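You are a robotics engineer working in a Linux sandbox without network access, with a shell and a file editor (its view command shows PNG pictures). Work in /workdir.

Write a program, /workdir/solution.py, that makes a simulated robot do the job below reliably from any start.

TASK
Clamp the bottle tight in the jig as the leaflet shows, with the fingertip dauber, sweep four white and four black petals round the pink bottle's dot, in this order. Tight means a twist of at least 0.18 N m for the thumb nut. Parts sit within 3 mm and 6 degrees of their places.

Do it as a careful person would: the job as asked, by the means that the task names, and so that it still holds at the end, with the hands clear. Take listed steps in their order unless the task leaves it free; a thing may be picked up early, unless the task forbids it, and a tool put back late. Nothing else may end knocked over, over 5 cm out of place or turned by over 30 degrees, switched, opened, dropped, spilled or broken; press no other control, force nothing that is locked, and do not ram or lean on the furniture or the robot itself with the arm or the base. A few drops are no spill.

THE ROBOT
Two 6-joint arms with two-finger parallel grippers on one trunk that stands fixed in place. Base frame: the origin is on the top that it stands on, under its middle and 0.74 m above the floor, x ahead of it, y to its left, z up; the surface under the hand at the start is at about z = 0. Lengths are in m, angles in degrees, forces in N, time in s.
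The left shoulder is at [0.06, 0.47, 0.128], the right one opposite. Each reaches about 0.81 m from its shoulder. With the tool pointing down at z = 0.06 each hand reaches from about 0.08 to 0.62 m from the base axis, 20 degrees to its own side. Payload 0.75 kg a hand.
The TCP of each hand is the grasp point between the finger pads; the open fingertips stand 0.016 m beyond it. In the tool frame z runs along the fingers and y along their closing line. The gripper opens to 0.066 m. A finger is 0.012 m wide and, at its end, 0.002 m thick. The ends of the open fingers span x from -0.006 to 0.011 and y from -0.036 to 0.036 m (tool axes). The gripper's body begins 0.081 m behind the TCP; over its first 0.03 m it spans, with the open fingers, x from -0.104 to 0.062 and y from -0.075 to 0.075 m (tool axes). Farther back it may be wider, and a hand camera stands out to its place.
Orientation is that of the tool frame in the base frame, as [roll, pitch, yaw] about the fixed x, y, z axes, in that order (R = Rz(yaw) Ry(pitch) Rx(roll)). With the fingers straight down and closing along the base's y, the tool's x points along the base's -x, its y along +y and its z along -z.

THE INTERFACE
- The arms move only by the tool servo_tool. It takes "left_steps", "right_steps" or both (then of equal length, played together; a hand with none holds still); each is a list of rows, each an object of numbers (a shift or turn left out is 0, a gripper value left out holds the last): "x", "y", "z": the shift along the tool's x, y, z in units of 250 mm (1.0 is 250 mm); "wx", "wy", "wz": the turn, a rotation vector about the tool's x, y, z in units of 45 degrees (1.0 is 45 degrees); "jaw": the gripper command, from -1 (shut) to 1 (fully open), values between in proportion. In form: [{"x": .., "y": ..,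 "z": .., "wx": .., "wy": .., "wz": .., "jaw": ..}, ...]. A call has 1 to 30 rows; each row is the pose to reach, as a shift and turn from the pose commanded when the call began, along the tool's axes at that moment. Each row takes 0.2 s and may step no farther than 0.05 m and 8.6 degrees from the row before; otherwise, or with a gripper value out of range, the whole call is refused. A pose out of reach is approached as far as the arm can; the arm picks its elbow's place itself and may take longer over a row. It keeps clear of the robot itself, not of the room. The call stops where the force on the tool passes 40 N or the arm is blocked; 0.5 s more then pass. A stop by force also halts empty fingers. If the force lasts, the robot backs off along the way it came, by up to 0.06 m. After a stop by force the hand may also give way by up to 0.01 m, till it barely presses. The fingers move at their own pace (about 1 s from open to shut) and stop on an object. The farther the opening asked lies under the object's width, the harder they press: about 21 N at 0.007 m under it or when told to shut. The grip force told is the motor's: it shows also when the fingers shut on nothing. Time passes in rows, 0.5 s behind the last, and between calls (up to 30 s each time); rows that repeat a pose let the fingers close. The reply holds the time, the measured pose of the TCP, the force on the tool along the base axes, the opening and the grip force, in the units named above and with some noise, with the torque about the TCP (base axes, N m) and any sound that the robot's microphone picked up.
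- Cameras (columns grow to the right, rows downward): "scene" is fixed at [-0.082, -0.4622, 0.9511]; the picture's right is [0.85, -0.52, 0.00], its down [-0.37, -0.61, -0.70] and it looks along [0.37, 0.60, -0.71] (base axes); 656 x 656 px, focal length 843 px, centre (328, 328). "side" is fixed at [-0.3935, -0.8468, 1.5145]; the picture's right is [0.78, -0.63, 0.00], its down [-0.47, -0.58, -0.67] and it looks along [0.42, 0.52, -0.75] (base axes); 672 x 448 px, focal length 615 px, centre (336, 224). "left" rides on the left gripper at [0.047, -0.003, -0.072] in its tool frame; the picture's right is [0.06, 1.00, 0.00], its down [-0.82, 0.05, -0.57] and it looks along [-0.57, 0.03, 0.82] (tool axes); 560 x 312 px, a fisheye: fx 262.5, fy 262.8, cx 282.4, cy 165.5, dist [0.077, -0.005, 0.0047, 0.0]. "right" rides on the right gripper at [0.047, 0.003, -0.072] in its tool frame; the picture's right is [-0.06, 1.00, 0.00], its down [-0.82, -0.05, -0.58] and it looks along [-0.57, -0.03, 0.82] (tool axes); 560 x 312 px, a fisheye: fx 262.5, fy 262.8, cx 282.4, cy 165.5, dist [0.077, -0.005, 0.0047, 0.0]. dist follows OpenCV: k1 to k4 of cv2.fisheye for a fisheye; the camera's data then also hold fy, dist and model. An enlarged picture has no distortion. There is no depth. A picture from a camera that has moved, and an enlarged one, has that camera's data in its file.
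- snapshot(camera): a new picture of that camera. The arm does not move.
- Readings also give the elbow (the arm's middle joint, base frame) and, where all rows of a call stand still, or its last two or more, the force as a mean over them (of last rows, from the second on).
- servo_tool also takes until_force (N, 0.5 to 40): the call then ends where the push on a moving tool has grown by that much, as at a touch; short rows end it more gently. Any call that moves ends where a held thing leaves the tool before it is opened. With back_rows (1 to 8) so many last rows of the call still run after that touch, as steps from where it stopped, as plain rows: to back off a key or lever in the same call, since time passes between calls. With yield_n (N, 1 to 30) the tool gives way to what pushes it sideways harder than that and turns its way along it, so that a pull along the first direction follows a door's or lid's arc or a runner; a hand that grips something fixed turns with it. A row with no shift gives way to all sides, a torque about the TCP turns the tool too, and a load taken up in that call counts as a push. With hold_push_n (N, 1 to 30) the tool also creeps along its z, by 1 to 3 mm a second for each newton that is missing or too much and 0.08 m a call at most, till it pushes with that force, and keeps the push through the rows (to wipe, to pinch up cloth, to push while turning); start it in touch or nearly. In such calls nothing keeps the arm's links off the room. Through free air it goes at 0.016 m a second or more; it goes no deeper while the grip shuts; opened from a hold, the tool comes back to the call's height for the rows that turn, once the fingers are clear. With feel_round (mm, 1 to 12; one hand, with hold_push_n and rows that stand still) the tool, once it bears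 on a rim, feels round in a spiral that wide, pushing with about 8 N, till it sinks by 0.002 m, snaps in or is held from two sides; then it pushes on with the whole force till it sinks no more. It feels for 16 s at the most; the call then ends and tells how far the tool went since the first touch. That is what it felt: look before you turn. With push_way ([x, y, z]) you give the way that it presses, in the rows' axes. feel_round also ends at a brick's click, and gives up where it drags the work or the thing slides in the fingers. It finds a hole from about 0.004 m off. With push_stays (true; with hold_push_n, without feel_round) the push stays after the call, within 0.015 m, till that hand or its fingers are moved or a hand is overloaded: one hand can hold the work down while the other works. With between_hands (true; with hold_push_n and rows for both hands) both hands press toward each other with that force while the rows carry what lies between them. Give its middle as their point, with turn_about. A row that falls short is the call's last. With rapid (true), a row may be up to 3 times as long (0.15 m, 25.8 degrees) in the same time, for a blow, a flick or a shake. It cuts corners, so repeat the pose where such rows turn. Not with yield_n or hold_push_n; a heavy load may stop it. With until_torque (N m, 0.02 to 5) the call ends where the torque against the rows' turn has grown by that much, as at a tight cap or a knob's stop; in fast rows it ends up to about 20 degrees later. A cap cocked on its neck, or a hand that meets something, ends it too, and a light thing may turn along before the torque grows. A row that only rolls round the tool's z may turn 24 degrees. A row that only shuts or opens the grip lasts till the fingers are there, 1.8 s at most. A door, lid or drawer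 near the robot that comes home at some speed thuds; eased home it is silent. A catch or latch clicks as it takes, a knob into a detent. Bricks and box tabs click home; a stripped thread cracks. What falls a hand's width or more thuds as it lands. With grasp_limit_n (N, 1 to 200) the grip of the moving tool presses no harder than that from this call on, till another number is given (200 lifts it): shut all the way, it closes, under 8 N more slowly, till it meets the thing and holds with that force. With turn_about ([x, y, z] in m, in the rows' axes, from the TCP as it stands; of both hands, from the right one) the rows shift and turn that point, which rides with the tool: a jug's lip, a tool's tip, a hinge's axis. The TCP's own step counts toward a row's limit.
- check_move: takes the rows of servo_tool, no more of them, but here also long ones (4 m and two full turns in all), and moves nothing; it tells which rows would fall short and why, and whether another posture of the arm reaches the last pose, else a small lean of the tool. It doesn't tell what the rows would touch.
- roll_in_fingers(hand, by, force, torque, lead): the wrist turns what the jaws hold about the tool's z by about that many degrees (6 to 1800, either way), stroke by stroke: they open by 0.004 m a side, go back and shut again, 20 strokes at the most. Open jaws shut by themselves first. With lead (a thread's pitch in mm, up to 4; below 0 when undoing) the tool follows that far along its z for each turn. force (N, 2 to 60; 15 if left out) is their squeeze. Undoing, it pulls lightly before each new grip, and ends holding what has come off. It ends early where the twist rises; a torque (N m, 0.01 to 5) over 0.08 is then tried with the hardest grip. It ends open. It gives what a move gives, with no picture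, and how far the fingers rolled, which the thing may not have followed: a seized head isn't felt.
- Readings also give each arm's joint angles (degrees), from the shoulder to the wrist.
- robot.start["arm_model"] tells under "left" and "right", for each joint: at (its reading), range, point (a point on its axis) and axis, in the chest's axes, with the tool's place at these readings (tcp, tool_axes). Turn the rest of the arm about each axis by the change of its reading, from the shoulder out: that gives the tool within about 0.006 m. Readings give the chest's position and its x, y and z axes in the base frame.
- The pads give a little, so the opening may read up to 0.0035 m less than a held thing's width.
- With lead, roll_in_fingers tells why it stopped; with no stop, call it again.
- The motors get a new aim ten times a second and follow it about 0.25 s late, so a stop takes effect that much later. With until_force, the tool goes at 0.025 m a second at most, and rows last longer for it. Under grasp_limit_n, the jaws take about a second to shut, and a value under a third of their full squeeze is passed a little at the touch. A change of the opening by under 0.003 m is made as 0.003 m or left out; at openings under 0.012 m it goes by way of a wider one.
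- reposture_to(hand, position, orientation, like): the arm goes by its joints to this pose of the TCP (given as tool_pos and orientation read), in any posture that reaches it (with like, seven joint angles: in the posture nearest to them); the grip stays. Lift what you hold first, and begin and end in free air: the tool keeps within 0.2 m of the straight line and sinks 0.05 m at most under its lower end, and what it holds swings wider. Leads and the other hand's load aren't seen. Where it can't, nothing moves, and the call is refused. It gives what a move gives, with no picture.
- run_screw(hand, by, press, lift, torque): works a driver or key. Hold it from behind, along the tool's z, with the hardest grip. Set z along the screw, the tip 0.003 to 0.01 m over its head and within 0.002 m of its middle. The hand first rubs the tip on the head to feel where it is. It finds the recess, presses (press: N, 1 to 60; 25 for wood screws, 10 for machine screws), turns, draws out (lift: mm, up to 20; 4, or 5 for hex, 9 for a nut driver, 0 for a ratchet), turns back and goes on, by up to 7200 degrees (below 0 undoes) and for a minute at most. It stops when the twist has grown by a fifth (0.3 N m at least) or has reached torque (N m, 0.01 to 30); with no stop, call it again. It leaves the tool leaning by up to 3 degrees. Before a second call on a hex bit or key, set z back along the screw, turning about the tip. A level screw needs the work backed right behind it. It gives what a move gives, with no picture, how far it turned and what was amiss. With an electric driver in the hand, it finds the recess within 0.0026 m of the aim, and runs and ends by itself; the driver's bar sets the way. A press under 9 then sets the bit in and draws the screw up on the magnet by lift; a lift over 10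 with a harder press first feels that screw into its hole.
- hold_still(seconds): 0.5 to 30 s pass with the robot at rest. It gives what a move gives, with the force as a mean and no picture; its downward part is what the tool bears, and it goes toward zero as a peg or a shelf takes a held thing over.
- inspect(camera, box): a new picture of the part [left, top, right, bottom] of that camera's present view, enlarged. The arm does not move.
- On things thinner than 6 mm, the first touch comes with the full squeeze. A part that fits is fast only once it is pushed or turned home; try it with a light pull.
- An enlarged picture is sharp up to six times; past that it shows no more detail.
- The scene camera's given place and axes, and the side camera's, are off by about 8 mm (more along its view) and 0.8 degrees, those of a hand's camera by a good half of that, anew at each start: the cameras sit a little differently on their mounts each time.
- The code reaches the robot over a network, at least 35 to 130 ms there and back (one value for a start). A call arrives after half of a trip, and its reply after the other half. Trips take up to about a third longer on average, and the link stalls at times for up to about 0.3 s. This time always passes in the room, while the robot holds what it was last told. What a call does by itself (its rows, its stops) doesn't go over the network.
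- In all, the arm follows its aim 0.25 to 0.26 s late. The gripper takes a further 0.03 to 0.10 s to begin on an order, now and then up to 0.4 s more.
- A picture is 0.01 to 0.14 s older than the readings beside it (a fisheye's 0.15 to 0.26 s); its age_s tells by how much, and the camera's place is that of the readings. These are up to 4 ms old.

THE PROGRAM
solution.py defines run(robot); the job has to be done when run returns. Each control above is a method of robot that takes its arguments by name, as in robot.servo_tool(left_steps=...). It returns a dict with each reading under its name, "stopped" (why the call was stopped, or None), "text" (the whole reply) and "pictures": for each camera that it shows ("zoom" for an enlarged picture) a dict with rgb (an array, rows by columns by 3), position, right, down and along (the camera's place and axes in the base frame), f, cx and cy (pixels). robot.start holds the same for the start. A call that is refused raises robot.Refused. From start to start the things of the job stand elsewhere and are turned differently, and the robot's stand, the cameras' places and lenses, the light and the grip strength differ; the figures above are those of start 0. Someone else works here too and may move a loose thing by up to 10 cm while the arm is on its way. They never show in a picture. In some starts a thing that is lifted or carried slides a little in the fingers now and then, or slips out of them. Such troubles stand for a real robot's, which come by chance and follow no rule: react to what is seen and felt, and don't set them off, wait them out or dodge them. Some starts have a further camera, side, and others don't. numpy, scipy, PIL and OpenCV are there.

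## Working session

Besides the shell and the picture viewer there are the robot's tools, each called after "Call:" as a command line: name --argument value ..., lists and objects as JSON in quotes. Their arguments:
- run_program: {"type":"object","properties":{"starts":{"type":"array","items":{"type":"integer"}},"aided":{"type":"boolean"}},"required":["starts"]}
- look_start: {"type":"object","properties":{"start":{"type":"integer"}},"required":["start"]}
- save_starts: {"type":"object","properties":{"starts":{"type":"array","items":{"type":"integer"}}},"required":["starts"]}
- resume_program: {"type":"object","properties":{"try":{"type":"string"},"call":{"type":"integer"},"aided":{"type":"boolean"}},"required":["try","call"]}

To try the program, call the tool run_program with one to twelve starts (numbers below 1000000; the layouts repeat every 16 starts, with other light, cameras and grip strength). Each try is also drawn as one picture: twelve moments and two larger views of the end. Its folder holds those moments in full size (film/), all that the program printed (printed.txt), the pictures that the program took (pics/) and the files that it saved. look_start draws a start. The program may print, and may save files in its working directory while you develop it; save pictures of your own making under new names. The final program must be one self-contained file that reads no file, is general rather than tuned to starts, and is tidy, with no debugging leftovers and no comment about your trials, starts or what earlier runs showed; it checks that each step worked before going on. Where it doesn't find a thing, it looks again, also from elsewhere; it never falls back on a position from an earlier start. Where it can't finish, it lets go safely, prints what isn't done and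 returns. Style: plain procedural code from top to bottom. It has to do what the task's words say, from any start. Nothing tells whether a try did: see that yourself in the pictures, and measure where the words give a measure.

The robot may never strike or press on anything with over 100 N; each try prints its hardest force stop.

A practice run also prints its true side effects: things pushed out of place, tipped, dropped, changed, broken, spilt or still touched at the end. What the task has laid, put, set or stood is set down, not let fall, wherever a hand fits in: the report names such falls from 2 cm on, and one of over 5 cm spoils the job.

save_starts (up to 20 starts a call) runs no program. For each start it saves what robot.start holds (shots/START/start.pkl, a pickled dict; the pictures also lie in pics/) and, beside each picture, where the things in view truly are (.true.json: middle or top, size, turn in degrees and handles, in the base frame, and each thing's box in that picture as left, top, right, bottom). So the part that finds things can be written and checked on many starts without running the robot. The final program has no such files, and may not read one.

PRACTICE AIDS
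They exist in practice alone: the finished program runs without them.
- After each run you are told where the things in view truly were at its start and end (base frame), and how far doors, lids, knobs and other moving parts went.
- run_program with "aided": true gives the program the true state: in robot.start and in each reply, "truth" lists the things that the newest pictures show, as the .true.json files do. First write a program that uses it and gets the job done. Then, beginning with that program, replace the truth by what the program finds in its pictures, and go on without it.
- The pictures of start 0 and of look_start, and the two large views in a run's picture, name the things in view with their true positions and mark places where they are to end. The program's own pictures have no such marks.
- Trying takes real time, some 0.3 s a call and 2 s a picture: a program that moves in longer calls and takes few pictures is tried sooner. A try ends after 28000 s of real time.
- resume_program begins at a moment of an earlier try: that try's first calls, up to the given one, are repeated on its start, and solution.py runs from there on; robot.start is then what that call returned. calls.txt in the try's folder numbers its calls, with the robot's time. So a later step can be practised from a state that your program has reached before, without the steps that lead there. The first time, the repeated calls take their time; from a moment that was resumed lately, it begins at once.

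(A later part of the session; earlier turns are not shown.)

```bash
cd /workdir; cat src/a_geom.py src/b_shapes.py
```

```text
from functools import cache
from heapq import heappop, heappush
from itertools import product

import cv2
import numpy as np
from scipy.ndimage import grey_opening, median_filter
from scipy.optimize import least_squares
from scipy.spatial import ConvexHull
from scipy.spatial.transform import Rotation

MM = 0.001
DEG = np.pi / 180


# ---------------------------------------------------------------- poses (4 x 4 matrices)

def pose(p=(0, 0, 0), R=np.eye(3)):
    T = np.eye(4)
    T[:3, :3], T[:3, 3] = R, p
    return T


def shift(x=0.0, y=0.0, z=0.0):
    return pose((x, y, z))


def turn(axis, degrees):
    return pose(R=Rotation.from_euler(axis, degrees, degrees=True).as_matrix())


def inv(T):
    return pose(-T[:3, :3].T @ T[:3, 3], T[:3, :3].T)


def carry(T, points):
    return np.asarray(points) @ T[:3, :3].T + T[:3, 3]


def from_vector(v):
    return pose(v[:3], Rotation.from_rotvec(v[3:]).as_matrix())


def to_vector(T):
    return np.r_[T[:3, 3], Rotation.from_matrix(T[:3, :3]).as_rotvec()]


def unit(v):
    return v / np.maximum(np.linalg.norm(v, axis=-1, keepdims=True), 1e-12)


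def heading(T):
    return np.arctan2(T[1, 0], T[0, 0]) / DEG


def wrap(degrees, period=360):
    return (degrees + period / 2) % period - period / 2


def spread(mm, degrees):
    """Six standard deviations of a pose, from millimetres and degrees (one figure or three each)."""
    return np.r_[np.ones(3) * mm * MM, np.ones(3) * degrees * DEG]


# ---------------------------------------------------------------- shapes (built from millimetres)

def stroke(a, b, pitch=2.0):
    """Points along a straight edge, each with the edge's direction."""
    a, b = np.array(a, float), np.array(b, float)
    length = np.linalg.norm(b - a)
    trim = min(1.0 / length, 0.3)
    s = np.linspace(trim, 1 - trim, max(1, int(length / pitch)))[:, None]
    return np.c_[(a + s * (b - a)) * MM, np.tile((b - a) / length, (len(s), 1))]


def polygon(corners, pitch=2.0):
    return np.concatenate([stroke(a, b, pitch) for a, b in zip(corners, np.roll(corners, -1, 0))])


def rectangle(y, width, depth, z, pitch=2.0):
    return polygon([(a * width / 2, y + b * depth / 2, z) for a, b in ((1, 1), (-1, 1), (-1, -1), (1, -1))], pitch)


def ring(x, y, z, radius, count=24):
    a = np.arange(count) * 2 * np.pi / count
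    return np.c_[np.c_[x + radius * np.cos(a), y + radius * np.sin(a), z + 0 * a] * MM, -np.sin(a), np.cos(a), 0 * a]


def plate_edges(profile, thickness, smooth=()):
    """Edges of an upright plate with this (x, z) profile; smooth corners have no edge across."""
    half = thickness / 2
    faces = [polygon([(x, y, z) for x, z in profile]) for y in (half, -half)]
    return faces + [stroke((x, -half, z), (x, half, z), 1.0) for k, (x, z) in enumerate(profile) if k not in smooth]


def solid(points, grow=-0.25):
    """The points' convex hull: its face planes, moved outward by grow, and its corners."""
    hull = ConvexHull(np.array(points, float))
    planes = np.unique(np.round(hull.equations, 5), axis=0)
    return {"planes": np.c_[planes[:, :3], (planes[:, 3] - grow) * MM], "corners": hull.points[hull.vertices] * MM}


def block(xs, ys, zs, grow=-0.25):
    return solid([(x, y, z) for x in xs for y in ys for z in zs], grow)


def slab(profile, thickness):
    return solid([(x, y, z) for x, z in profile for y in (thickness / 2, -thickness / 2)])


def turned(origin, axis, profile, grow=-0.4):
    """The convex solid of a (length, radius) profile turned round an axis."""
    u = np.array([0, 1.0, 0])
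    v = np.cross(axis, u)
    return solid([np.array(origin) + s * np.array(axis) + r * (u * np.cos(a) + v * np.sin(a))
                  for s, r in profile for a in np.arange(12) * np.pi / 6], grow)


def lathe(origin, axis, profile, pitch=2.0):
    """Samples of a (length, radius) profile, from which a round part's contour is worked out."""
    lengths, radii = np.array(profile, float).T
    s = np.arange(lengths[0] + 0.5, lengths[-1], pitch)
    slope = np.interp(s + 0.5, lengths, radii) - np.interp(s - 0.5, lengths, radii)
    return np.array(origin) * MM, np.array(axis, float), s * MM, np.interp(s, lengths, radii) * MM, slope


def shape(edges, solids, lathes=(), tint=None):
    return {"edges": np.concatenate([np.zeros((0, 6))] + list(edges)), "solids": solids, "lathes": lathes, "tint": tint}


def skin(solids, pitch):
    """Points spread over the surface of solids, about pitch millimetres apart."""
    points = []
    for body in solids:
        for a, b, c in body["corners"][ConvexHull(body["corners"]).simplices]:
            count = int(max(np.linalg.norm(side) for side in (a - b, b - c, c - a)) / (pitch * MM)) + 2
            u, v = np.triu_indices(count)
            points.append(a + np.outer(u, b - a) / (count - 1) + np.outer(count - 1 - v, c - a) / (count - 1))
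    points = np.concatenate([body["corners"] for body in solids] + points)
    return points[np.unique(np.round(points / (0.8 * pitch * MM)), axis=0, return_index=True)[1]]


# ---------------------------------------------------------------- the things of the job

PLATE, SLOT_FLOOR = 18.0, 6.0        # heights in the jig, whose y runs toward the bottle's neck
SHANK_TOP, STUD_TOP = 102.0, 123.0   # a stud's shank fits the parts' holes closely, its threaded end loosely
RACK_FLOOR = 4.0                     # the height at which parts stand in their rack
# A tint is a set of weights for the logarithms of red, green and blue, and the least sum that counts.
TEAL, RED = ((-1, 0.5, 0.5), 0.08), ((1, -1, 0), 0.42)
YELLOW, PINK = ((0.3, 0.7, -1), 0.58), ((0.3, -1, 0.7), 0.0)
STUDS = ((36, 90), (-36, 90))
SLOTS = ((-105, 81), (-15, 81), (-154, 51), (154, 51))
BOTTLE_PROFILE = ((-145, 22), (-142, 28), (-137, 31.3), (-130, 33.4), (-120, 35.1), (-100, 35.8), (-15, 35.8),
                  (-5, 35.4), (5, 33.6), (15, 30.1), (25, 26.3), (35, 23.3), (45, 21.5), (70, 19.3), (100, 16.4),
                  (117, 13.8), (145, 13.3))


def jig_shape():
    edges = [rectangle(0, 110, 350, PLATE, 4), rectangle(0, 110, 350, 0, 8)]
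    edges += [rectangle(y, length, 13, PLATE) for y, length in SLOTS] + [ring(x, y, STUD_TOP, 3, 12) for x, y in STUDS]
    studs = [turned((x, y, 0), (0, 0, 1), ((PLATE, 4), (STUD_TOP - 1, 4))) for x, y in STUDS]
    return shape(edges, [block((-55, 55), (-175, 175), (0, PLATE))] + studs,
                 [lathe((x, y, 0), (0, 0, 1), ((PLATE + 4, 4), (STUD_TOP - 2, 4))) for x, y in STUDS])


def saddle_shape():
    profile = [(-40, 0), (40, 0), (40, 45.5), (30, 45.5), (0, 15.5), (-30, 45.5), (-40, 45.5)]
    halves = [slab([(-side, 0), (40 * side, 0), (40 * side, 45.5), (30 * side, 45.5), (-side, 14.5)], 12)
              for side in (1, -1)]
    return shape(plate_edges(profile, 11.8), halves, tint=TEAL)


def stop_shape():
    arc = [(14 + 11 * np.cos(a), 67 + 11 * np.sin(a)) for a in np.linspace(0, np.pi / 2, 4)]
    profile = [(-25, 0), (25, 0)] + arc + [(-x, z) for x, z in arc[::-1]]
    corners = [lathe((x, 0, 67), (0, 1, 0), ((-5.5, 11), (5.5, 11)), 0.7) for x in (14, -14)]
    return shape(plate_edges(profile, 11.8, smooth=range(2, 10)), [slab(profile, 12)], corners, RED)


def rest_shape():
    profile = [(-48, 0), (48, 0), (48, 74), (20, 74), (20, 35.7), (-20, 35.7), (-20, 74), (-48, 74)]
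    posts = [block((20 * side, 48 * side), (-10, 10), (0, 74)) for side in (1, -1)]
    return shape(plate_edges(profile, 19.8) + [ring(x, 0, 74, 4.8, 16) for x, _ in STUDS],
                 posts + [block((-22, 22), (-10, 10), (0, 35.7))])


def bar_shape():
    profile = [(-48, 0), (48, 0), (48, 14), (-48, 14)]
    return shape(plate_edges(profile, 19.8) + [ring(x, 0, 14, 4.8, 16) for x, _ in STUDS], [slab(profile, 20)],
                 tint=YELLOW)


def nut_shape():
    """A black disc on a brass boss."""
    disc, boss = ((5.5, 13.7), (16, 13.7), (17, 13.3)), ((0, 7.2), (5.5, 7.2))
    rings = ((17, 13.3, 36), (17, 4.2, 16), (5.5, 13.7, 36), (0, 7.2, 20), (0, 4.2, 16))
    return shape([ring(0, 0, *each) for each in rings], [turned((0, 0, 0), (0, 0, 1), profile) for profile in (disc, boss)],
                 [lathe((0, 0, 0), (0, 0, 1), profile[:2], 1.0) for profile in (disc, boss)])


def bottle_shape():
    """The bottle lies with its middle at the origin and its neck toward -x."""
    pieces = [turned((0, 0, 0), (-1, 0, 0), BOTTLE_PROFILE[a:b], -0.8) for a, b in ((0, 10), (9, 12), (11, 17))]
    ends = [ring(0, 0, -s, r, 24)[:, [2, 0, 1, 5, 3, 4]] for s, r in ((-145, 22), (144, 12))]
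    return shape(ends, pieces, [lathe((0, 0, 0), (-1, 0, 0), BOTTLE_PROFILE[:-1])], PINK)


def rack_shape():
    slots = ((-75, 83), (-25, 53), (25, 83), (75, 53))
    return shape([rectangle(0, 100, 200, 14, 3)] + [rectangle(y, length, 15, 14) for y, length in slots],
                 [block((-50, 50), (-100, 100), (0, 14))])


def dauber_shape():
    """The dauber stands on its tip."""
    foam = [(6 - 6 * np.cos(a), 6 * np.sin(a)) for a in np.linspace(0.05, np.pi / 2, 8)] + [(12, 6)]
    profiles = (foam, ((12, 8), (89, 8), (92, 6)))
    return shape([ring(0, 0, 12, 8, 36)], [turned((0, 0, 0), (0, 0, 1), profile, -0.25) for profile in profiles],
                 [lathe((0, 0, 0), (0, 0, 1), profile, 1.0) for profile in profiles])


def handle_shape():
    """What shows of the dauber above its block."""
    profile = ((32, 8), (89, 8), (92, 6))
    return shape([ring(0, 0, 92, 6.5)], [turned((0, 0, 0), (0, 0, 1), profile)], [lathe((0, 0, 0), (0, 0, 1), profile)])


def holder_shape():
    uprights = [stroke((x, y, 0), (x, y, 34)) for x in (22.5, -22.5) for y in (22.5, -22.5)]
    return shape([rectangle(0, 45, 45, 34), rectangle(0, 45, 45, 0), ring(0, 0, 34, 9.1)] + uprights,
                 [block((-22.5, 22.5), (-22.5, 22.5), (0, 34))])


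def kind(name, shape_of_part, colour, grips=(), height=0.0, falls=(), holds=()):
    """A sort of part.

    colour gives the ranges of its lightness, redness and yellowness, as logarithms and beside the table's wood.
    A grip is a place (x, z) on the part for the fingertips, the turn of their closing line from the
    part's y, and the width that they close on. height is that of the part's origin over the table.
    falls are the turns in which it may come to rest when it drops, the nearest to upright first, and holds are
    the grips for standing it up again: a place (x, z), the part's axis along the closing line, and the width.
    """
    points = skin(shape_of_part["solids"], 8)
    middle = pose(-(points.min(0) + points.max(0)) / 2)
    postures = [shift(z=-carry(fall @ middle, points)[:, 2].min()) @ fall @ middle for fall in falls]
    return {"name": name, "shape": shape_of_part, "skin": points, "colour": colour, "grips": grips, "holds": holds,
            "postures": [shift(z=height * MM)] + postures}


ON_END, FLAT = turn("y", -90), turn("x", 90)
ANY = (-9, 9)
WOOD, PAPER = (ANY, (-0.07, 0.25), (-0.12, 0.2)), ((-0.45, 9), (-0.26, -0.07), (-0.31, -0.13))
WHITE, BLACK = ((0.15, 9), (-0.3, -0.07), (-0.4, -0.15)), ((-9, -0.8), (-0.3, -0.08), (-0.4, -0.17))
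SADDLE = kind("saddle", saddle_shape(), (ANY, (-9, -0.3), (-9, -0.13)), ((24, 25, 0, 12), (32, 33, 0, 12), (-24, 25, 0, 12)),
              falls=(ON_END, FLAT), holds=((35, 23, "z", 46), (24, 22, "y", 12)))
STOP = kind("end stop", stop_shape(), (ANY, (0.32, 9), ANY), ((4, 42, 0, 12), (4, 60, 0, 12)),
            falls=(ON_END, FLAT), holds=((0, 48, "x", 50), (0, 48, "y", 12)))
REST = kind("neck rest", rest_shape(), ((-9, -0.25), (-0.08, 0.22), (-0.24, 0.12)),
            ((0, 26, 0, 20), (34, 60, 0, 20), (34, 60, 90, 28), (34, 60, -90, 28)),
            falls=(ON_END, FLAT), holds=((34, 58, "x", 28), (34, 50, "y", 20)))
BOTTLE = kind("bottle", bottle_shape(), ((-0.4, 9), (-0.13, 0.1), (-9, -0.29)), height=40)
BAR = kind("clamp bar", bar_shape(), (ANY, (-0.2, 0.2), (0.22, 9)), [(x, z, 0, 20) for x in (10, -10) for z in (5, 8)],
           falls=(ON_END, FLAT), holds=((20, 7, "z", 14), (20, 7, "y", 20)))
NUT = kind("thumb nut", nut_shape(), ((-9, -0.2), (-0.27, -0.07), (-0.4, -0.14)), ((1, 6, 0, 28),),
           falls=[turn("y", -tilt) for tilt in (47, 90, 180)], holds=((0, 10.5, "y", 28),))
HANDLE = kind("dauber", handle_shape(), (ANY, (-9, -0.22), (-0.08, 9)), height=4)
DAUBER = kind("dauber", dauber_shape(), HANDLE["colour"], height=4)
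HOLDER = kind("dauber's block", holder_shape(), WOOD)
```

```bash
cd /workdir; cat src/d_arm.py src/e_plan.py src/f_look.py
```

```text
# ---------------------------------------------------------------- the arms

JOINTS = [0, 1, 3, 4, 5, 6]            # the third of the seven readings belongs to no joint
DOWN = pose(R=np.diag([-1.0, 1.0, -1.0]))
FULL_OPENING, EMPTY = 66.0, 6.0        # millimetres; fingers that shut further than EMPTY hold nothing
WRIST_REACH = 0.597                    # from the shoulder, with the elbow still a little bent
TIPS = shift(3.9 * MM, 0, 15.5 * MM)   # the point between the fingertips, in the tool's frame
# What is unknown about an arm: six joint offsets (degrees), the sag of shoulder, elbow and
# wrist (degrees per N m), and the place of its foot beside the jig (mm).
ERROR_SPREAD = np.r_[2.0, 2.0, 2.0, 3.0, 3.0, 3.0, 0.2, 0.4, 1.0, 1.0, 20.0, 20.0, 1.0]


class Failed(Exception):
    """A step of the job could not be done."""


def new_arm(robot, side):
    first = robot.start
    arm = {"robot": robot, "side": side, "model": first["arm_model"][side], "errors": np.zeros(len(ERROR_SPREAD)),
           "error_doubt": np.diag(ERROR_SPREAD ** 2), "sightings": [], "fix": np.zeros(6), "load": None,
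           "chest": pose(first["chest position"], np.array(first["chest axes"]).T)}
    note(arm, first)
    arm["mount"] = inv(arm["read"]) @ prepare(first["pictures"][side])["told"]
    arm["home"] = arm["angles"]
    arm["foot"] = carry(arm["chest"], arm["model"]["point"][0]) * [1, 1, 0]
    return arm


def note(arm, reply):
    side = arm["side"]
    arm["reply"] = reply
    arm["read"] = pose(reply[side + "_tool_pos"],
                       Rotation.from_euler("xyz", reply[side + "_orientation"], degrees=True).as_matrix())
    arm["angles"] = np.array(reply[side + "_joint angles"])[JOINTS]
    arm["opening"] = reply[side + "_opening"] / MM
    arm["force"] = np.array(reply.get(side + "_mean force", reply[side + "_force"]))
    return reply


def forward(arm, angles):
    """Tool poses, joint axes and points on them, for rows of six joint angles."""
    model, angles = arm["model"], np.atleast_2d(angles)
    T = np.tile(arm["chest"], (len(angles), 1, 1))
    axes, points = [], []
    for column, k in enumerate(JOINTS):
        axis, point = unit(np.array(model["axis"][k])), np.array(model["point"][k])
        axes.append(T[:, :3, :3] @ axis)
        points.append(T[:, :3, :3] @ point + T[:, :3, 3])
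        step = np.tile(np.eye(4), (len(angles), 1, 1))
        step[:, :3, :3] = Rotation.from_rotvec(np.outer(angles[:, column] - model["at"][k], axis) * DEG).as_matrix()
        step[:, :3, 3] = point - step[:, :3, :3] @ point
        T = T @ step
    tool = pose(model["tcp"], Rotation.from_matrix(np.array(model["tool_axes"]).T).as_matrix())
    return T @ tool, np.stack(axes, 1), np.stack(points, 1)


def warp(arm, angles, errors):
    """Transforms from the tool's pose as read to its true pose, for rows of joint angles."""
    tools, axes, points = forward(arm, angles)
    hand = tools[:, :3, :3] @ [-0.015, 0, -0.11] + tools[:, :3, 3]
    masses = ((0.8, (points[:, 1] + points[:, 2]) / 2, 1), (0.9, (points[:, 2] + points[:, 4]) / 2, 2), (0.75, hand, 4))
    bent = np.atleast_2d(angles) + errors[:6]
    for joint, sag in zip((1, 2, 3, 4), errors[6:10]):
        for mass, middle, last in masses:
            if joint <= last:
                bent[:, joint] += sag * (np.cross(middle - points[:, joint], [0, 0, -9.8 * mass]) * axes[:, joint]).sum(1)
    return pose(errors[10:] * MM) @ forward(arm, bent)[0] @ np.linalg.inv(tools)


def true_pose(arm, angles):
    return warp(arm, angles, arm["errors"])[0] @ forward(arm, angles)[0][0]


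def hand_pose(arm):
    """Where the tool truly is: the reading, corrected by the calibration and by the last look."""
    T = warp(arm, arm["angles"], arm["errors"])[0] @ arm["read"]
    return pose(T[:3, 3] + arm["fix"][:3], Rotation.from_rotvec(arm["fix"][3:]).as_matrix() @ T[:3, :3])


def correct(arm, true):
    """Takes over a true pose of the tool that was seen in a picture."""
    T = warp(arm, arm["angles"], arm["errors"])[0] @ arm["read"]
    arm["fix"] = np.r_[true[:3, 3] - T[:3, 3], to_vector(true @ inv(T))[3:]]


def pose_doubt(arm):
    """Covariance of the tool's true pose, in its own frame."""
    base = warp(arm, arm["angles"], arm["errors"])[0] @ arm["read"]
    rates = np.stack([to_vector(inv(base) @ warp(arm, arm["angles"], arm["errors"] + 0.01 * step)[0] @ arm["read"])
                      for step in np.eye(len(ERROR_SPREAD))], 1) / 0.01
    return rates @ arm["error_doubt"] @ rates.T + np.diag(spread(1.0, 0.3) ** 2)


def calibrate(arm):
    """Fits the arm's errors to all the tool poses that were seen against the jig."""
    angles, reads, trues, weights = (np.array(column) for column in zip(*arm["sightings"]))

    def misses(errors):
        gaps = np.linalg.inv(trues) @ warp(arm, angles, errors) @ reads
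        gaps = np.c_[gaps[:, :3, 3], Rotation.from_matrix(gaps[:, :3, :3]).as_rotvec()]
        return np.r_[np.einsum("kij,kj->ki", weights, gaps).ravel(), errors / ERROR_SPREAD]

    result = least_squares(misses, arm["errors"], loss="soft_l1", f_scale=2.0)
    arm["errors"], arm["error_doubt"] = result.x, np.linalg.inv(result.jac.T @ result.jac)


def joint_rates(arm, angles):
    """How the tool shifts and turns, in the base's axes, for each degree of each joint."""
    tools, axes, points = forward(arm, angles)
    return np.r_[np.cross(axes[0], tools[0, :3, 3] - points[0]).T, axes[0].T] * DEG


def overreach(arm, angles):
    """For rows of joint angles, how far they are beyond a safe range (degrees) or reach (mm); below zero within both."""
    low, high = np.array(arm["model"]["range"])[JOINTS].T
    points = forward(arm, angles)[2]
    beyond = np.maximum(low + 3 - angles, angles - high + 3).max(-1)
    return np.maximum(beyond, (np.linalg.norm(points[:, 4] - points[:, 1], axis=1) - WRIST_REACH) / MM)


def angles_for(arm, target):
    """Joint angles that put the tool at a true pose with the elbow up, or None if it is out of reach."""
    bearing = np.arctan2(*(target[:3, 3] - 0.19 * target[:3, 2] - arm["foot"])[1::-1]) / DEG
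    angles = np.array([arm["model"]["axis"][0][2] * bearing, 10.0, 100.0, 0.0, 70.0, 0.0])
    tools, axes, _ = forward(arm, angles)
    angles[5] = wrap(heading(inv(tools[0]) @ target) * np.sign(axes[0, 5] @ tools[0, :3, 2]))
    for _ in range(20):
        tool = true_pose(arm, angles)
        gap = np.r_[target[:3, 3] - tool[:3, 3], to_vector(target @ inv(tool))[3:]]
        if np.abs(gap).max() < 1e-4:
            angles[5] = wrap(angles[5])
            return angles if overreach(arm, angles)[0] < 0 else None
        rates = joint_rates(arm, angles)
        step = np.linalg.solve(rates.T @ rates + 1e-9 * np.eye(6), rates.T @ gap)
        angles = angles + step * min(1, 25 / np.abs(step).max())
    return None


def row(step, jaw=None):
    values = dict(zip(("x", "y", "z", "wx", "wy", "wz"), map(float, np.r_[step[:3] / 0.25, step[3:] / DEG / 45])))
    return values if jaw is None else {**values, "jaw": jaw}


def play(arm, rows, **options):
    """Plays rows. Unless options ask for a stop, a stop means that the hand has met or lost something."""
    try:
        reply = note(arm, arm["robot"].servo_tool(**{arm["side"] + "_steps": rows}, **options))
    except arm["robot"].Refused as refusal:
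        raise Failed("a move of the %s arm was refused: %s" % (arm["side"], refusal))
    if reply["stopped"] and not options:
        raise Failed("the %s arm %s" % (arm["side"], reply["stopped"].split(";")[0]))
    return reply


def follow(arm, path, rest=1, **options):
    """Plays tool poses, given relative to the present one, in as few calls as they need."""
    path, origin = list(path) + [path[-1]] * rest, np.eye(4)
    for first in range(0, len(path), 30):
        reply = play(arm, [row(to_vector(inv(origin) @ T)) for T in path[first:first + 30]], **options)
        origin = path[first:first + 30][-1]
        if reply["stopped"]:
            break
    return reply


def eased(step, pace=20.0, spin=6.0):
    """Shares of a step, row by row, that start and end gently: pace mm and spin degrees a row at most."""
    count = int(np.ceil(1.3 * max(np.linalg.norm(step[:3]) / MM / pace, np.linalg.norm(step[3:]) / DEG / spin, 0.1)))
    s = np.arange(1, count + 1) / count
    return s - 0.3 * np.sin(2 * np.pi * s) / (2 * np.pi)


def glide(arm, target, pace=20.0, rest=1, **options):
    """A straight move to a true pose near by."""
    step = to_vector(inv(hand_pose(arm)) @ target)
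    return follow(arm, [from_vector(step * s) for s in eased(step, pace)], rest, **options)


def settle(arm, target, mm=(1.0, 1.0, 2.0), degrees=0.7, tries=12, point=np.eye(4)):
    """Nudges a point that rides with the tool to a true pose; the joints stick, so it takes many small steps."""
    for count in range(tries + 1):
        now = hand_pose(arm) @ point
        gap = np.r_[target[:3, 3] - now[:3, 3], to_vector(target @ inv(now))[3:]]
        if (np.abs(to_vector(inv(target) @ now)) <= spread(np.array(mm), np.array(degrees))).all():
            return True
        if count < tries:
            gap *= np.r_[0.55, 0.55, 0.8, 0.5, 0.5, 0.5] if count else 0.8
            aim = pose(now[:3, 3] + gap[:3], Rotation.from_rotvec(gap[3:]).as_matrix() @ now[:3, :3])
            glide(arm, aim @ inv(point), rest=0)
    return False


def set_opening(arm, millimetres, rows=1, **options):
    jaw = float(np.clip(2 * millimetres / FULL_OPENING - 1, -1, 1))
    return play(arm, [{"jaw": jaw}] * rows, **options)


# ---------------------------------------------------------------- keeping clear

ROOMY = 0.02      # the distance from everything that long moves keep


def finger_solids(opening, grow):
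    sections = (((8.9, -1), (0, 2), 15.5), ((20, -21), (5, 26), -39), ((26, -28), (6, 34), -52), ((20, -28), (8, 34), -80))
    return [solid([(x, side * (opening / 2 + y), z) for xs, ys, z in piece for x in xs for y in ys], grow)
            for side in (1, -1) for piece in (sections[:2], sections[1:])]


@cache
def hand_skin(opening):
    """Points on the fingers, the rail, the camera, the mount opposite it and the wrist, in the tool's frame."""
    body = (((-28, 26), (-75, 75), (-115, -81)), ((35, 62), (-12, 12), (-88, -64)),
            ((-104, -55), (-23, 23), (-140, -98)), ((-32, 32), (-35, 35), (-230, -115)))
    return np.concatenate([skin(finger_solids(opening, 0), 6), skin([block(*ranges) for ranges in body], 13)])


def distance_to(things, clouds):
    """For each cloud of points, its least distance from the things' solids; below zero where it reaches into one."""
    least = np.full(len(clouds), ROOMY + 0.025)
    points, owners = clouds.reshape(-1, 3), np.repeat(np.arange(len(clouds)), clouds.shape[1])
    low, high = points.min(0), points.max(0)
    for thing in things:
        for body in thing["shape"]["solids"]:
            corners = carry(thing["pose"], body["corners"])
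            start, end = corners.min(0) - least.max(), corners.max(0) + least.max()
            if (start < high).all() and (end > low).all():
                near = ((points > start) & (points < end)).all(1)
                gaps = carry(inv(thing["pose"]), points[near]) @ body["planes"][:, :3].T + body["planes"][:, 3]
                np.minimum.at(least, owners[near], gaps.max(1))
    return least


def obstacles(arm, room, *spared):
    """All that stands on the table, but for the held part and the spared ones."""
    parts = [part for part in room["parts"] if not any(part is other for other in (arm["load"], *spared))]
    return [room["jig"]] + room["racks"] + parts


def off_foot(points):
    """How far points, given from the arm's foot, are from the space that the robot keeps free round that foot."""
    radius, height = np.hypot(points[..., 0], points[..., 1]), points[..., 2]
    return np.minimum(np.maximum(radius - 0.106, height - 0.076), np.maximum(radius - 0.068, height - 0.17)).min(-1)


def clearance(arm, room, angles, things, opening, cargo=None):
    """For rows of joint angles, how far the hand, points that it carries and the arm's links are from everything."""
    tools, axes, points = forward(arm, angles)
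    true = warp(arm, angles, arm["errors"]) @ tools
    own = hand_skin(round(opening))
    hand = (own if cargo is None else np.concatenate([own, cargo])) @ true[:, :3, :3].transpose(0, 2, 1) + true[:, None, :3, 3]
    own = own @ tools[:, :3, :3].transpose(0, 2, 1) + tools[:, None, :3, 3]
    shoulder, elbow, wrist = points[:, 1], points[:, 2], points[:, 4]
    knee = shoulder + Rotation.from_rotvec(-11.3 * DEG * axes[:, 1]).apply(elbow - shoulder)
    links = np.concatenate([np.linspace(shoulder, knee, 16, axis=1), np.linspace(elbow, wrist, 12, axis=1)], 1)
    upper_arm = np.linalg.norm(own[:, ::5, None] - links[:, None, :12:2], axis=-1).min((1, 2)) - 0.05
    foot_error = arm["errors"][10:] * MM
    return np.min([distance_to(things + room["walls"], hand), distance_to(room["walls"], links + foot_error) - 0.022,
                   hand[..., 2].min(1) + 0.007, upper_arm, off_foot(own - arm["foot"]),
                   off_foot(hand - arm["foot"] - foot_error) + 0.008], 0)


def cargo_of(arm):
    return carry(arm["grip"], arm["load"]["kind"]["skin"]) if arm["load"] else None


def swing(arm, goal, pace=28.0):
    """A move in which all joints turn evenly to the goal's angles."""
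    fine = forward(arm, np.linspace(arm["angles"], goal, 21))[0]
    length, twist = (20 * max(np.linalg.norm(to_vector(inv(a) @ b)[part]) for a, b in zip(fine, fine[1:]))
                     for part in (slice(3), slice(3, 6)))
    shares = eased(np.r_[length, 0, 0, twist, 0, 0], pace if length > 0.08 else pace / 3, 8.0)
    arm["fix"] = np.zeros(6)
    follow(arm, inv(fine[0]) @ forward(arm, arm["angles"] + np.outer(shares, goal - arm["angles"]))[0])


def stations(a, b):
    """Joint angles at short intervals on an even move."""
    return np.linspace(a, b, int(np.abs(b - a)[:5].max() / 1.5 + abs(b - a)[5] / 8) + 3)


def way_out(arm, start, hub, measure):
    """Joint angles on the roomiest short way from start to the hub, found step by step on a lattice."""
    moves = np.array([move for move in product((-1, 0, 1), (-1, 0, 1), (0, 1)) if any(move)])
    least = min(measure(start)[0] - 0.0015, 0.003)
    hub = np.r_[hub[:5], start[5]]
    queue, visited = [(0.0, 0.0, (0, 0, 0), [tuple(start)])], set()
    while queue and len(visited) < 500:
        _, cost, cell, way = heappop(queue)
        if cell not in visited:
            visited.add(cell)
            here = np.array(way[-1])
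            if measure(here)[0] > ROOMY and measure(stations(here, hub)).min() > ROOMY:
                return np.array(way + [hub])
            steps = np.linalg.solve(joint_rates(arm, here), np.c_[moves * 0.012, 0 * moves].T).T * [1, 1, 1, 1, 1, 0]
            steps *= np.minimum(1, 10 / np.abs(steps).max(1, keepdims=True))
            gaps = np.minimum(measure(here + steps / 2), measure(here + steps))
            costs = cost + np.linalg.norm(moves, axis=1) * (1 + 4 * (1 - gaps / ROOMY).clip(0) ** 2)
            remaining = np.linalg.norm(forward(arm, here + steps)[0][:, :3, 3] - forward(arm, hub)[0][0, :3, 3], axis=1)
            for k in np.flatnonzero((gaps > least) & (overreach(arm, here + steps) < max(overreach(arm, here)[0], 0))):
                heappush(queue, (costs[k] + 2 * remaining[k] / 0.012, costs[k], tuple(cell + moves[k]),
                                 way + [tuple(here + steps[k])]))
    raise Failed("the %s arm finds no clear way" % arm["side"])


def find_way(arm, room, goal):
    """Joint angles to pass on a clear way to the goal: by a hub in free air, with all short cuts that are as safe."""
    things, cargo = obstacles(arm, room), cargo_of(arm)

    def measure(angles):
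        return clearance(arm, room, angles, things, arm["opening"], cargo)

    if measure(stations(arm["angles"], goal)).min() > ROOMY:
        return [goal]
    inward = unit(room["jig"]["pose"][:3, 3] - arm["foot"])
    hub = angles_for(arm, pose(arm["foot"] + 0.33 * inward + [0, 0, 0.25]) @ DOWN)
    way = np.concatenate([way_out(arm, arm["angles"], hub, measure), way_out(arm, goal, hub, measure)[::-1]])
    gaps, passed = measure(way).clip(None, ROOMY), [0]
    while passed[-1] < len(way) - 1:
        for k in range(len(way) - 1, passed[-1], -1):
            cut = stations(way[passed[-1]], way[k])
            nearest = np.linalg.norm(cut[:, None, :3] - way[passed[-1]:k + 1, :3], axis=-1).argmin(1)
            if k == passed[-1] + 1 or (measure(cut) > gaps[passed[-1] + nearest] - 0.002).all():
                passed.append(k)
                break
    debug("way with", len(passed) - 2, "vias; gaps", gaps[passed] / MM)
    return way[passed[1:]]


def travel(arm, room, target, pace=28.0):
    """Goes to a true pose on a clear way."""
    goal = angles_for(arm, target)
    if goal is None:
        raise Failed("a pose is out of the %s arm's reach" % arm["side"])
    for angles in find_way(arm, room, goal):
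        swing(arm, angles, pace)


def go_home(arm, room):
    for angles in find_way(arm, room, arm["home"]):
        swing(arm, angles)

# ---------------------------------------------------------------- looking with a hand's camera

def finger_edges(opening):
    """The edges of the two fingers that the hand's camera sees, in the tool's frame."""
    lines = (((8.9, -0.1, 15.5), (-1, -0.1, 15.5), 0.6), ((-1, -0.1, 15.5), (-14, 3.5, -20), 1.5),
             ((8.9, 1.8, 15.5), (15.2, 15.6, -16), 1.5))
    return [stroke(*[(x, side * (opening / 2 + y), z) for x, y, z in (a, b)], pitch)
            for side in (1, -1) for a, b, pitch in lines]


def snapshot(arm):
    return prepare(arm["robot"].snapshot(camera=arm["side"])["pictures"][arm["side"]])


def enlarged(arm, wide, points, margin=12):
    """An enlarged picture of the part of the hand camera's view that holds these points."""
    pixels = project(wide, carry(inv(hand_pose(arm) @ arm["mount"]), points))
    rows, columns = wide["rgb"].shape[:2]
    low, high = (np.clip(end, 0, [columns, rows]) for end in (pixels.min(0), pixels.max(0)))
    half = np.clip((high - low).max() / 2 + margin, 50, 150)
    middle = np.clip((low + high) / 2, half, [columns - half, rows - half])
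    box = [int(value) for value in np.r_[middle - half, middle + half]]
    return prepare(arm["robot"].inspect(camera=arm["side"], box=box)["pictures"]["zoom"])


def own_blockers(arm, tool):
    """What hides the view from the hand itself: the fingers, and what they hold."""
    blockers = [placed(shape([], finger_solids(arm["opening"], 1.0)), tool)]
    if arm["load"]:
        blockers.append(placed(arm["load"]["shape"], tool @ arm["grip"]))
    return blockers


def find_mount(arm):
    """Finds the camera's place on the hand from how it sees the open and half-open fingers."""
    told = None
    for opening in (FULL_OPENING, 36.0, FULL_OPENING):
        set_opening(arm, opening, 4)
        wide = snapshot(arm)
        fingers = placed(shape(finger_edges(arm["opening"]), []), np.eye(4))
        if told is None:
            told, doubt = inv(arm["read"]) @ wide["told"], np.diag(spread(np.array([4, 4, 6]), 0.35) ** 2)
            A = transfer(told)
            arm["mount"] = inv(search(wide, told, fingers, [], A @ doubt @ A.T, 5000)) @ told
            arm["mount"] = pose(fit([wide], arm["mount"], [fingers], doubt=doubt)[:3, 3], told[:3, :3])
        near = enlarged(arm, wide, carry(hand_pose(arm), fingers["shape"]["edges"][:, :3]), 0)
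        arm["mount"] = fit([wide, near], arm["mount"], [fingers], doubt=doubt, reaches=(4, 3, 2, 2))
        doubt = wide["doubt"] + np.diag(spread(0.2, 0.05) ** 2)
    if fingers["match"] < 0.6:
        raise Failed("the %s camera does not make out its fingers" % arm["side"])


def camera_doubt(arm):
    A = transfer(inv(arm["mount"]))
    return A @ pose_doubt(arm) @ A.T


def sight_jig(arm, room, view, wide_search=False):
    """Finds the tool's true pose from the jig's edges, and adds it to the arm's calibration."""
    jig, tool = room["jig"], hand_pose(arm)
    camera, doubt = tool @ arm["mount"], camera_doubt(arm)
    others = [part for part in room["parts"] if part is not arm["load"]]
    if wide_search:
        A = transfer(inv(jig["pose"]) @ camera)
        seen = search(view, camera, jig, own_blockers(arm, tool) + others, A @ doubt @ A.T, 4000)
        camera = jig["pose"] @ inv(seen) @ camera
    camera = fit([view], camera, [jig], own_blockers(arm, camera @ inv(arm["mount"])) + others, 4 * doubt, (5, 3, 2, 2))
    debug("jig match %.2f of %d" % (jig["match"], jig["count"]), to_vector(inv(tool) @ camera @ inv(arm["mount"])) / spread(1, 1))
    if jig["match"] < 0.75 or jig["count"] < (200 if wide_search else 60):
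        return False
    A = transfer(arm["mount"])
    weight = np.linalg.cholesky(np.linalg.inv(A @ view["doubt"] @ A.T + np.diag(spread(0.5, 0.25) ** 2))).T
    arm["sightings"].append((arm["angles"], arm["read"], camera @ inv(arm["mount"]), weight))
    calibrate(arm)
    correct(arm, camera @ inv(arm["mount"]))
    return True


def sight_load(arm, room, view):
    """Finds how the held part sits between the fingers, in which it may have slid and swivelled."""
    blockers = own_blockers(arm, np.eye(4))[:1] + [placed(thing["shape"], inv(hand_pose(arm)) @ thing["pose"])
                                                   for thing in obstacles(arm, room)]
    load = locate(view, arm["mount"], [placed(arm["load"]["shape"], arm["grip"], mm, degrees, inv(arm["grip"]) @ TIPS)
                                       for mm, degrees in (((2.5, 0.7, 2.5), (1.5, 5, 1.5)), ((6, 1.5, 6), (10, 20, 4)))], blockers)
    debug("load match %.2f of %d" % (load["match"], load["count"]), gap(TIPS, load["pose"] @ inv(arm["grip"]) @ TIPS))
    keep("load", view, arm["mount"], [load], blockers)
    if load["match"] < 0.6 or arm["opening"] < EMPTY:
        raise Failed("the %s has slipped in the fingers" % arm["load"]["kind"]["name"])
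    arm["grip"] = load["pose"]


def sight_part(arm, room, part, view, mm=6.0, degrees=5.0, tilt=0.7, rise=3.0, askew=False):
    """Finds a part near where it was last seen: standing upright or, with askew, perhaps not. Returns whether it is there."""
    tool = hand_pose(arm)
    blockers = own_blockers(arm, tool) + obstacles(arm, room, part)
    guesses = [placed(part["shape"], part["pose"], (mm, mm, rise), (tilt, tilt, degrees)), placed(part["shape"], part["pose"], 8, 7)]
    seen = locate(view, tool @ arm["mount"], guesses[:1 + askew], blockers)
    debug(part["kind"]["name"], "match %.2f of %d" % (seen["match"], seen["count"]), gap(part["pose"], seen["pose"]))
    keep("part", view, tool @ arm["mount"], [seen], blockers)
    if seen["match"] > 0.65:
        part["pose"] = seen["pose"]
    return seen["match"] > 0.65


def aimed(arm, point, distance, yaw, lean=0.0, ahead=-16.0):
    """A tool pose that shows a point at this distance, so many degrees off the camera's axis."""
    R = (turn("z", yaw) @ turn("y", lean) @ DOWN)[:3, :3]
    sight = arm["mount"][:3, :3] @ [0, np.sin(ahead * DEG), np.cos(ahead * DEG)]
    return pose(np.asarray(point) - R @ (arm["mount"][:3, 3] + distance * sight), R)
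```

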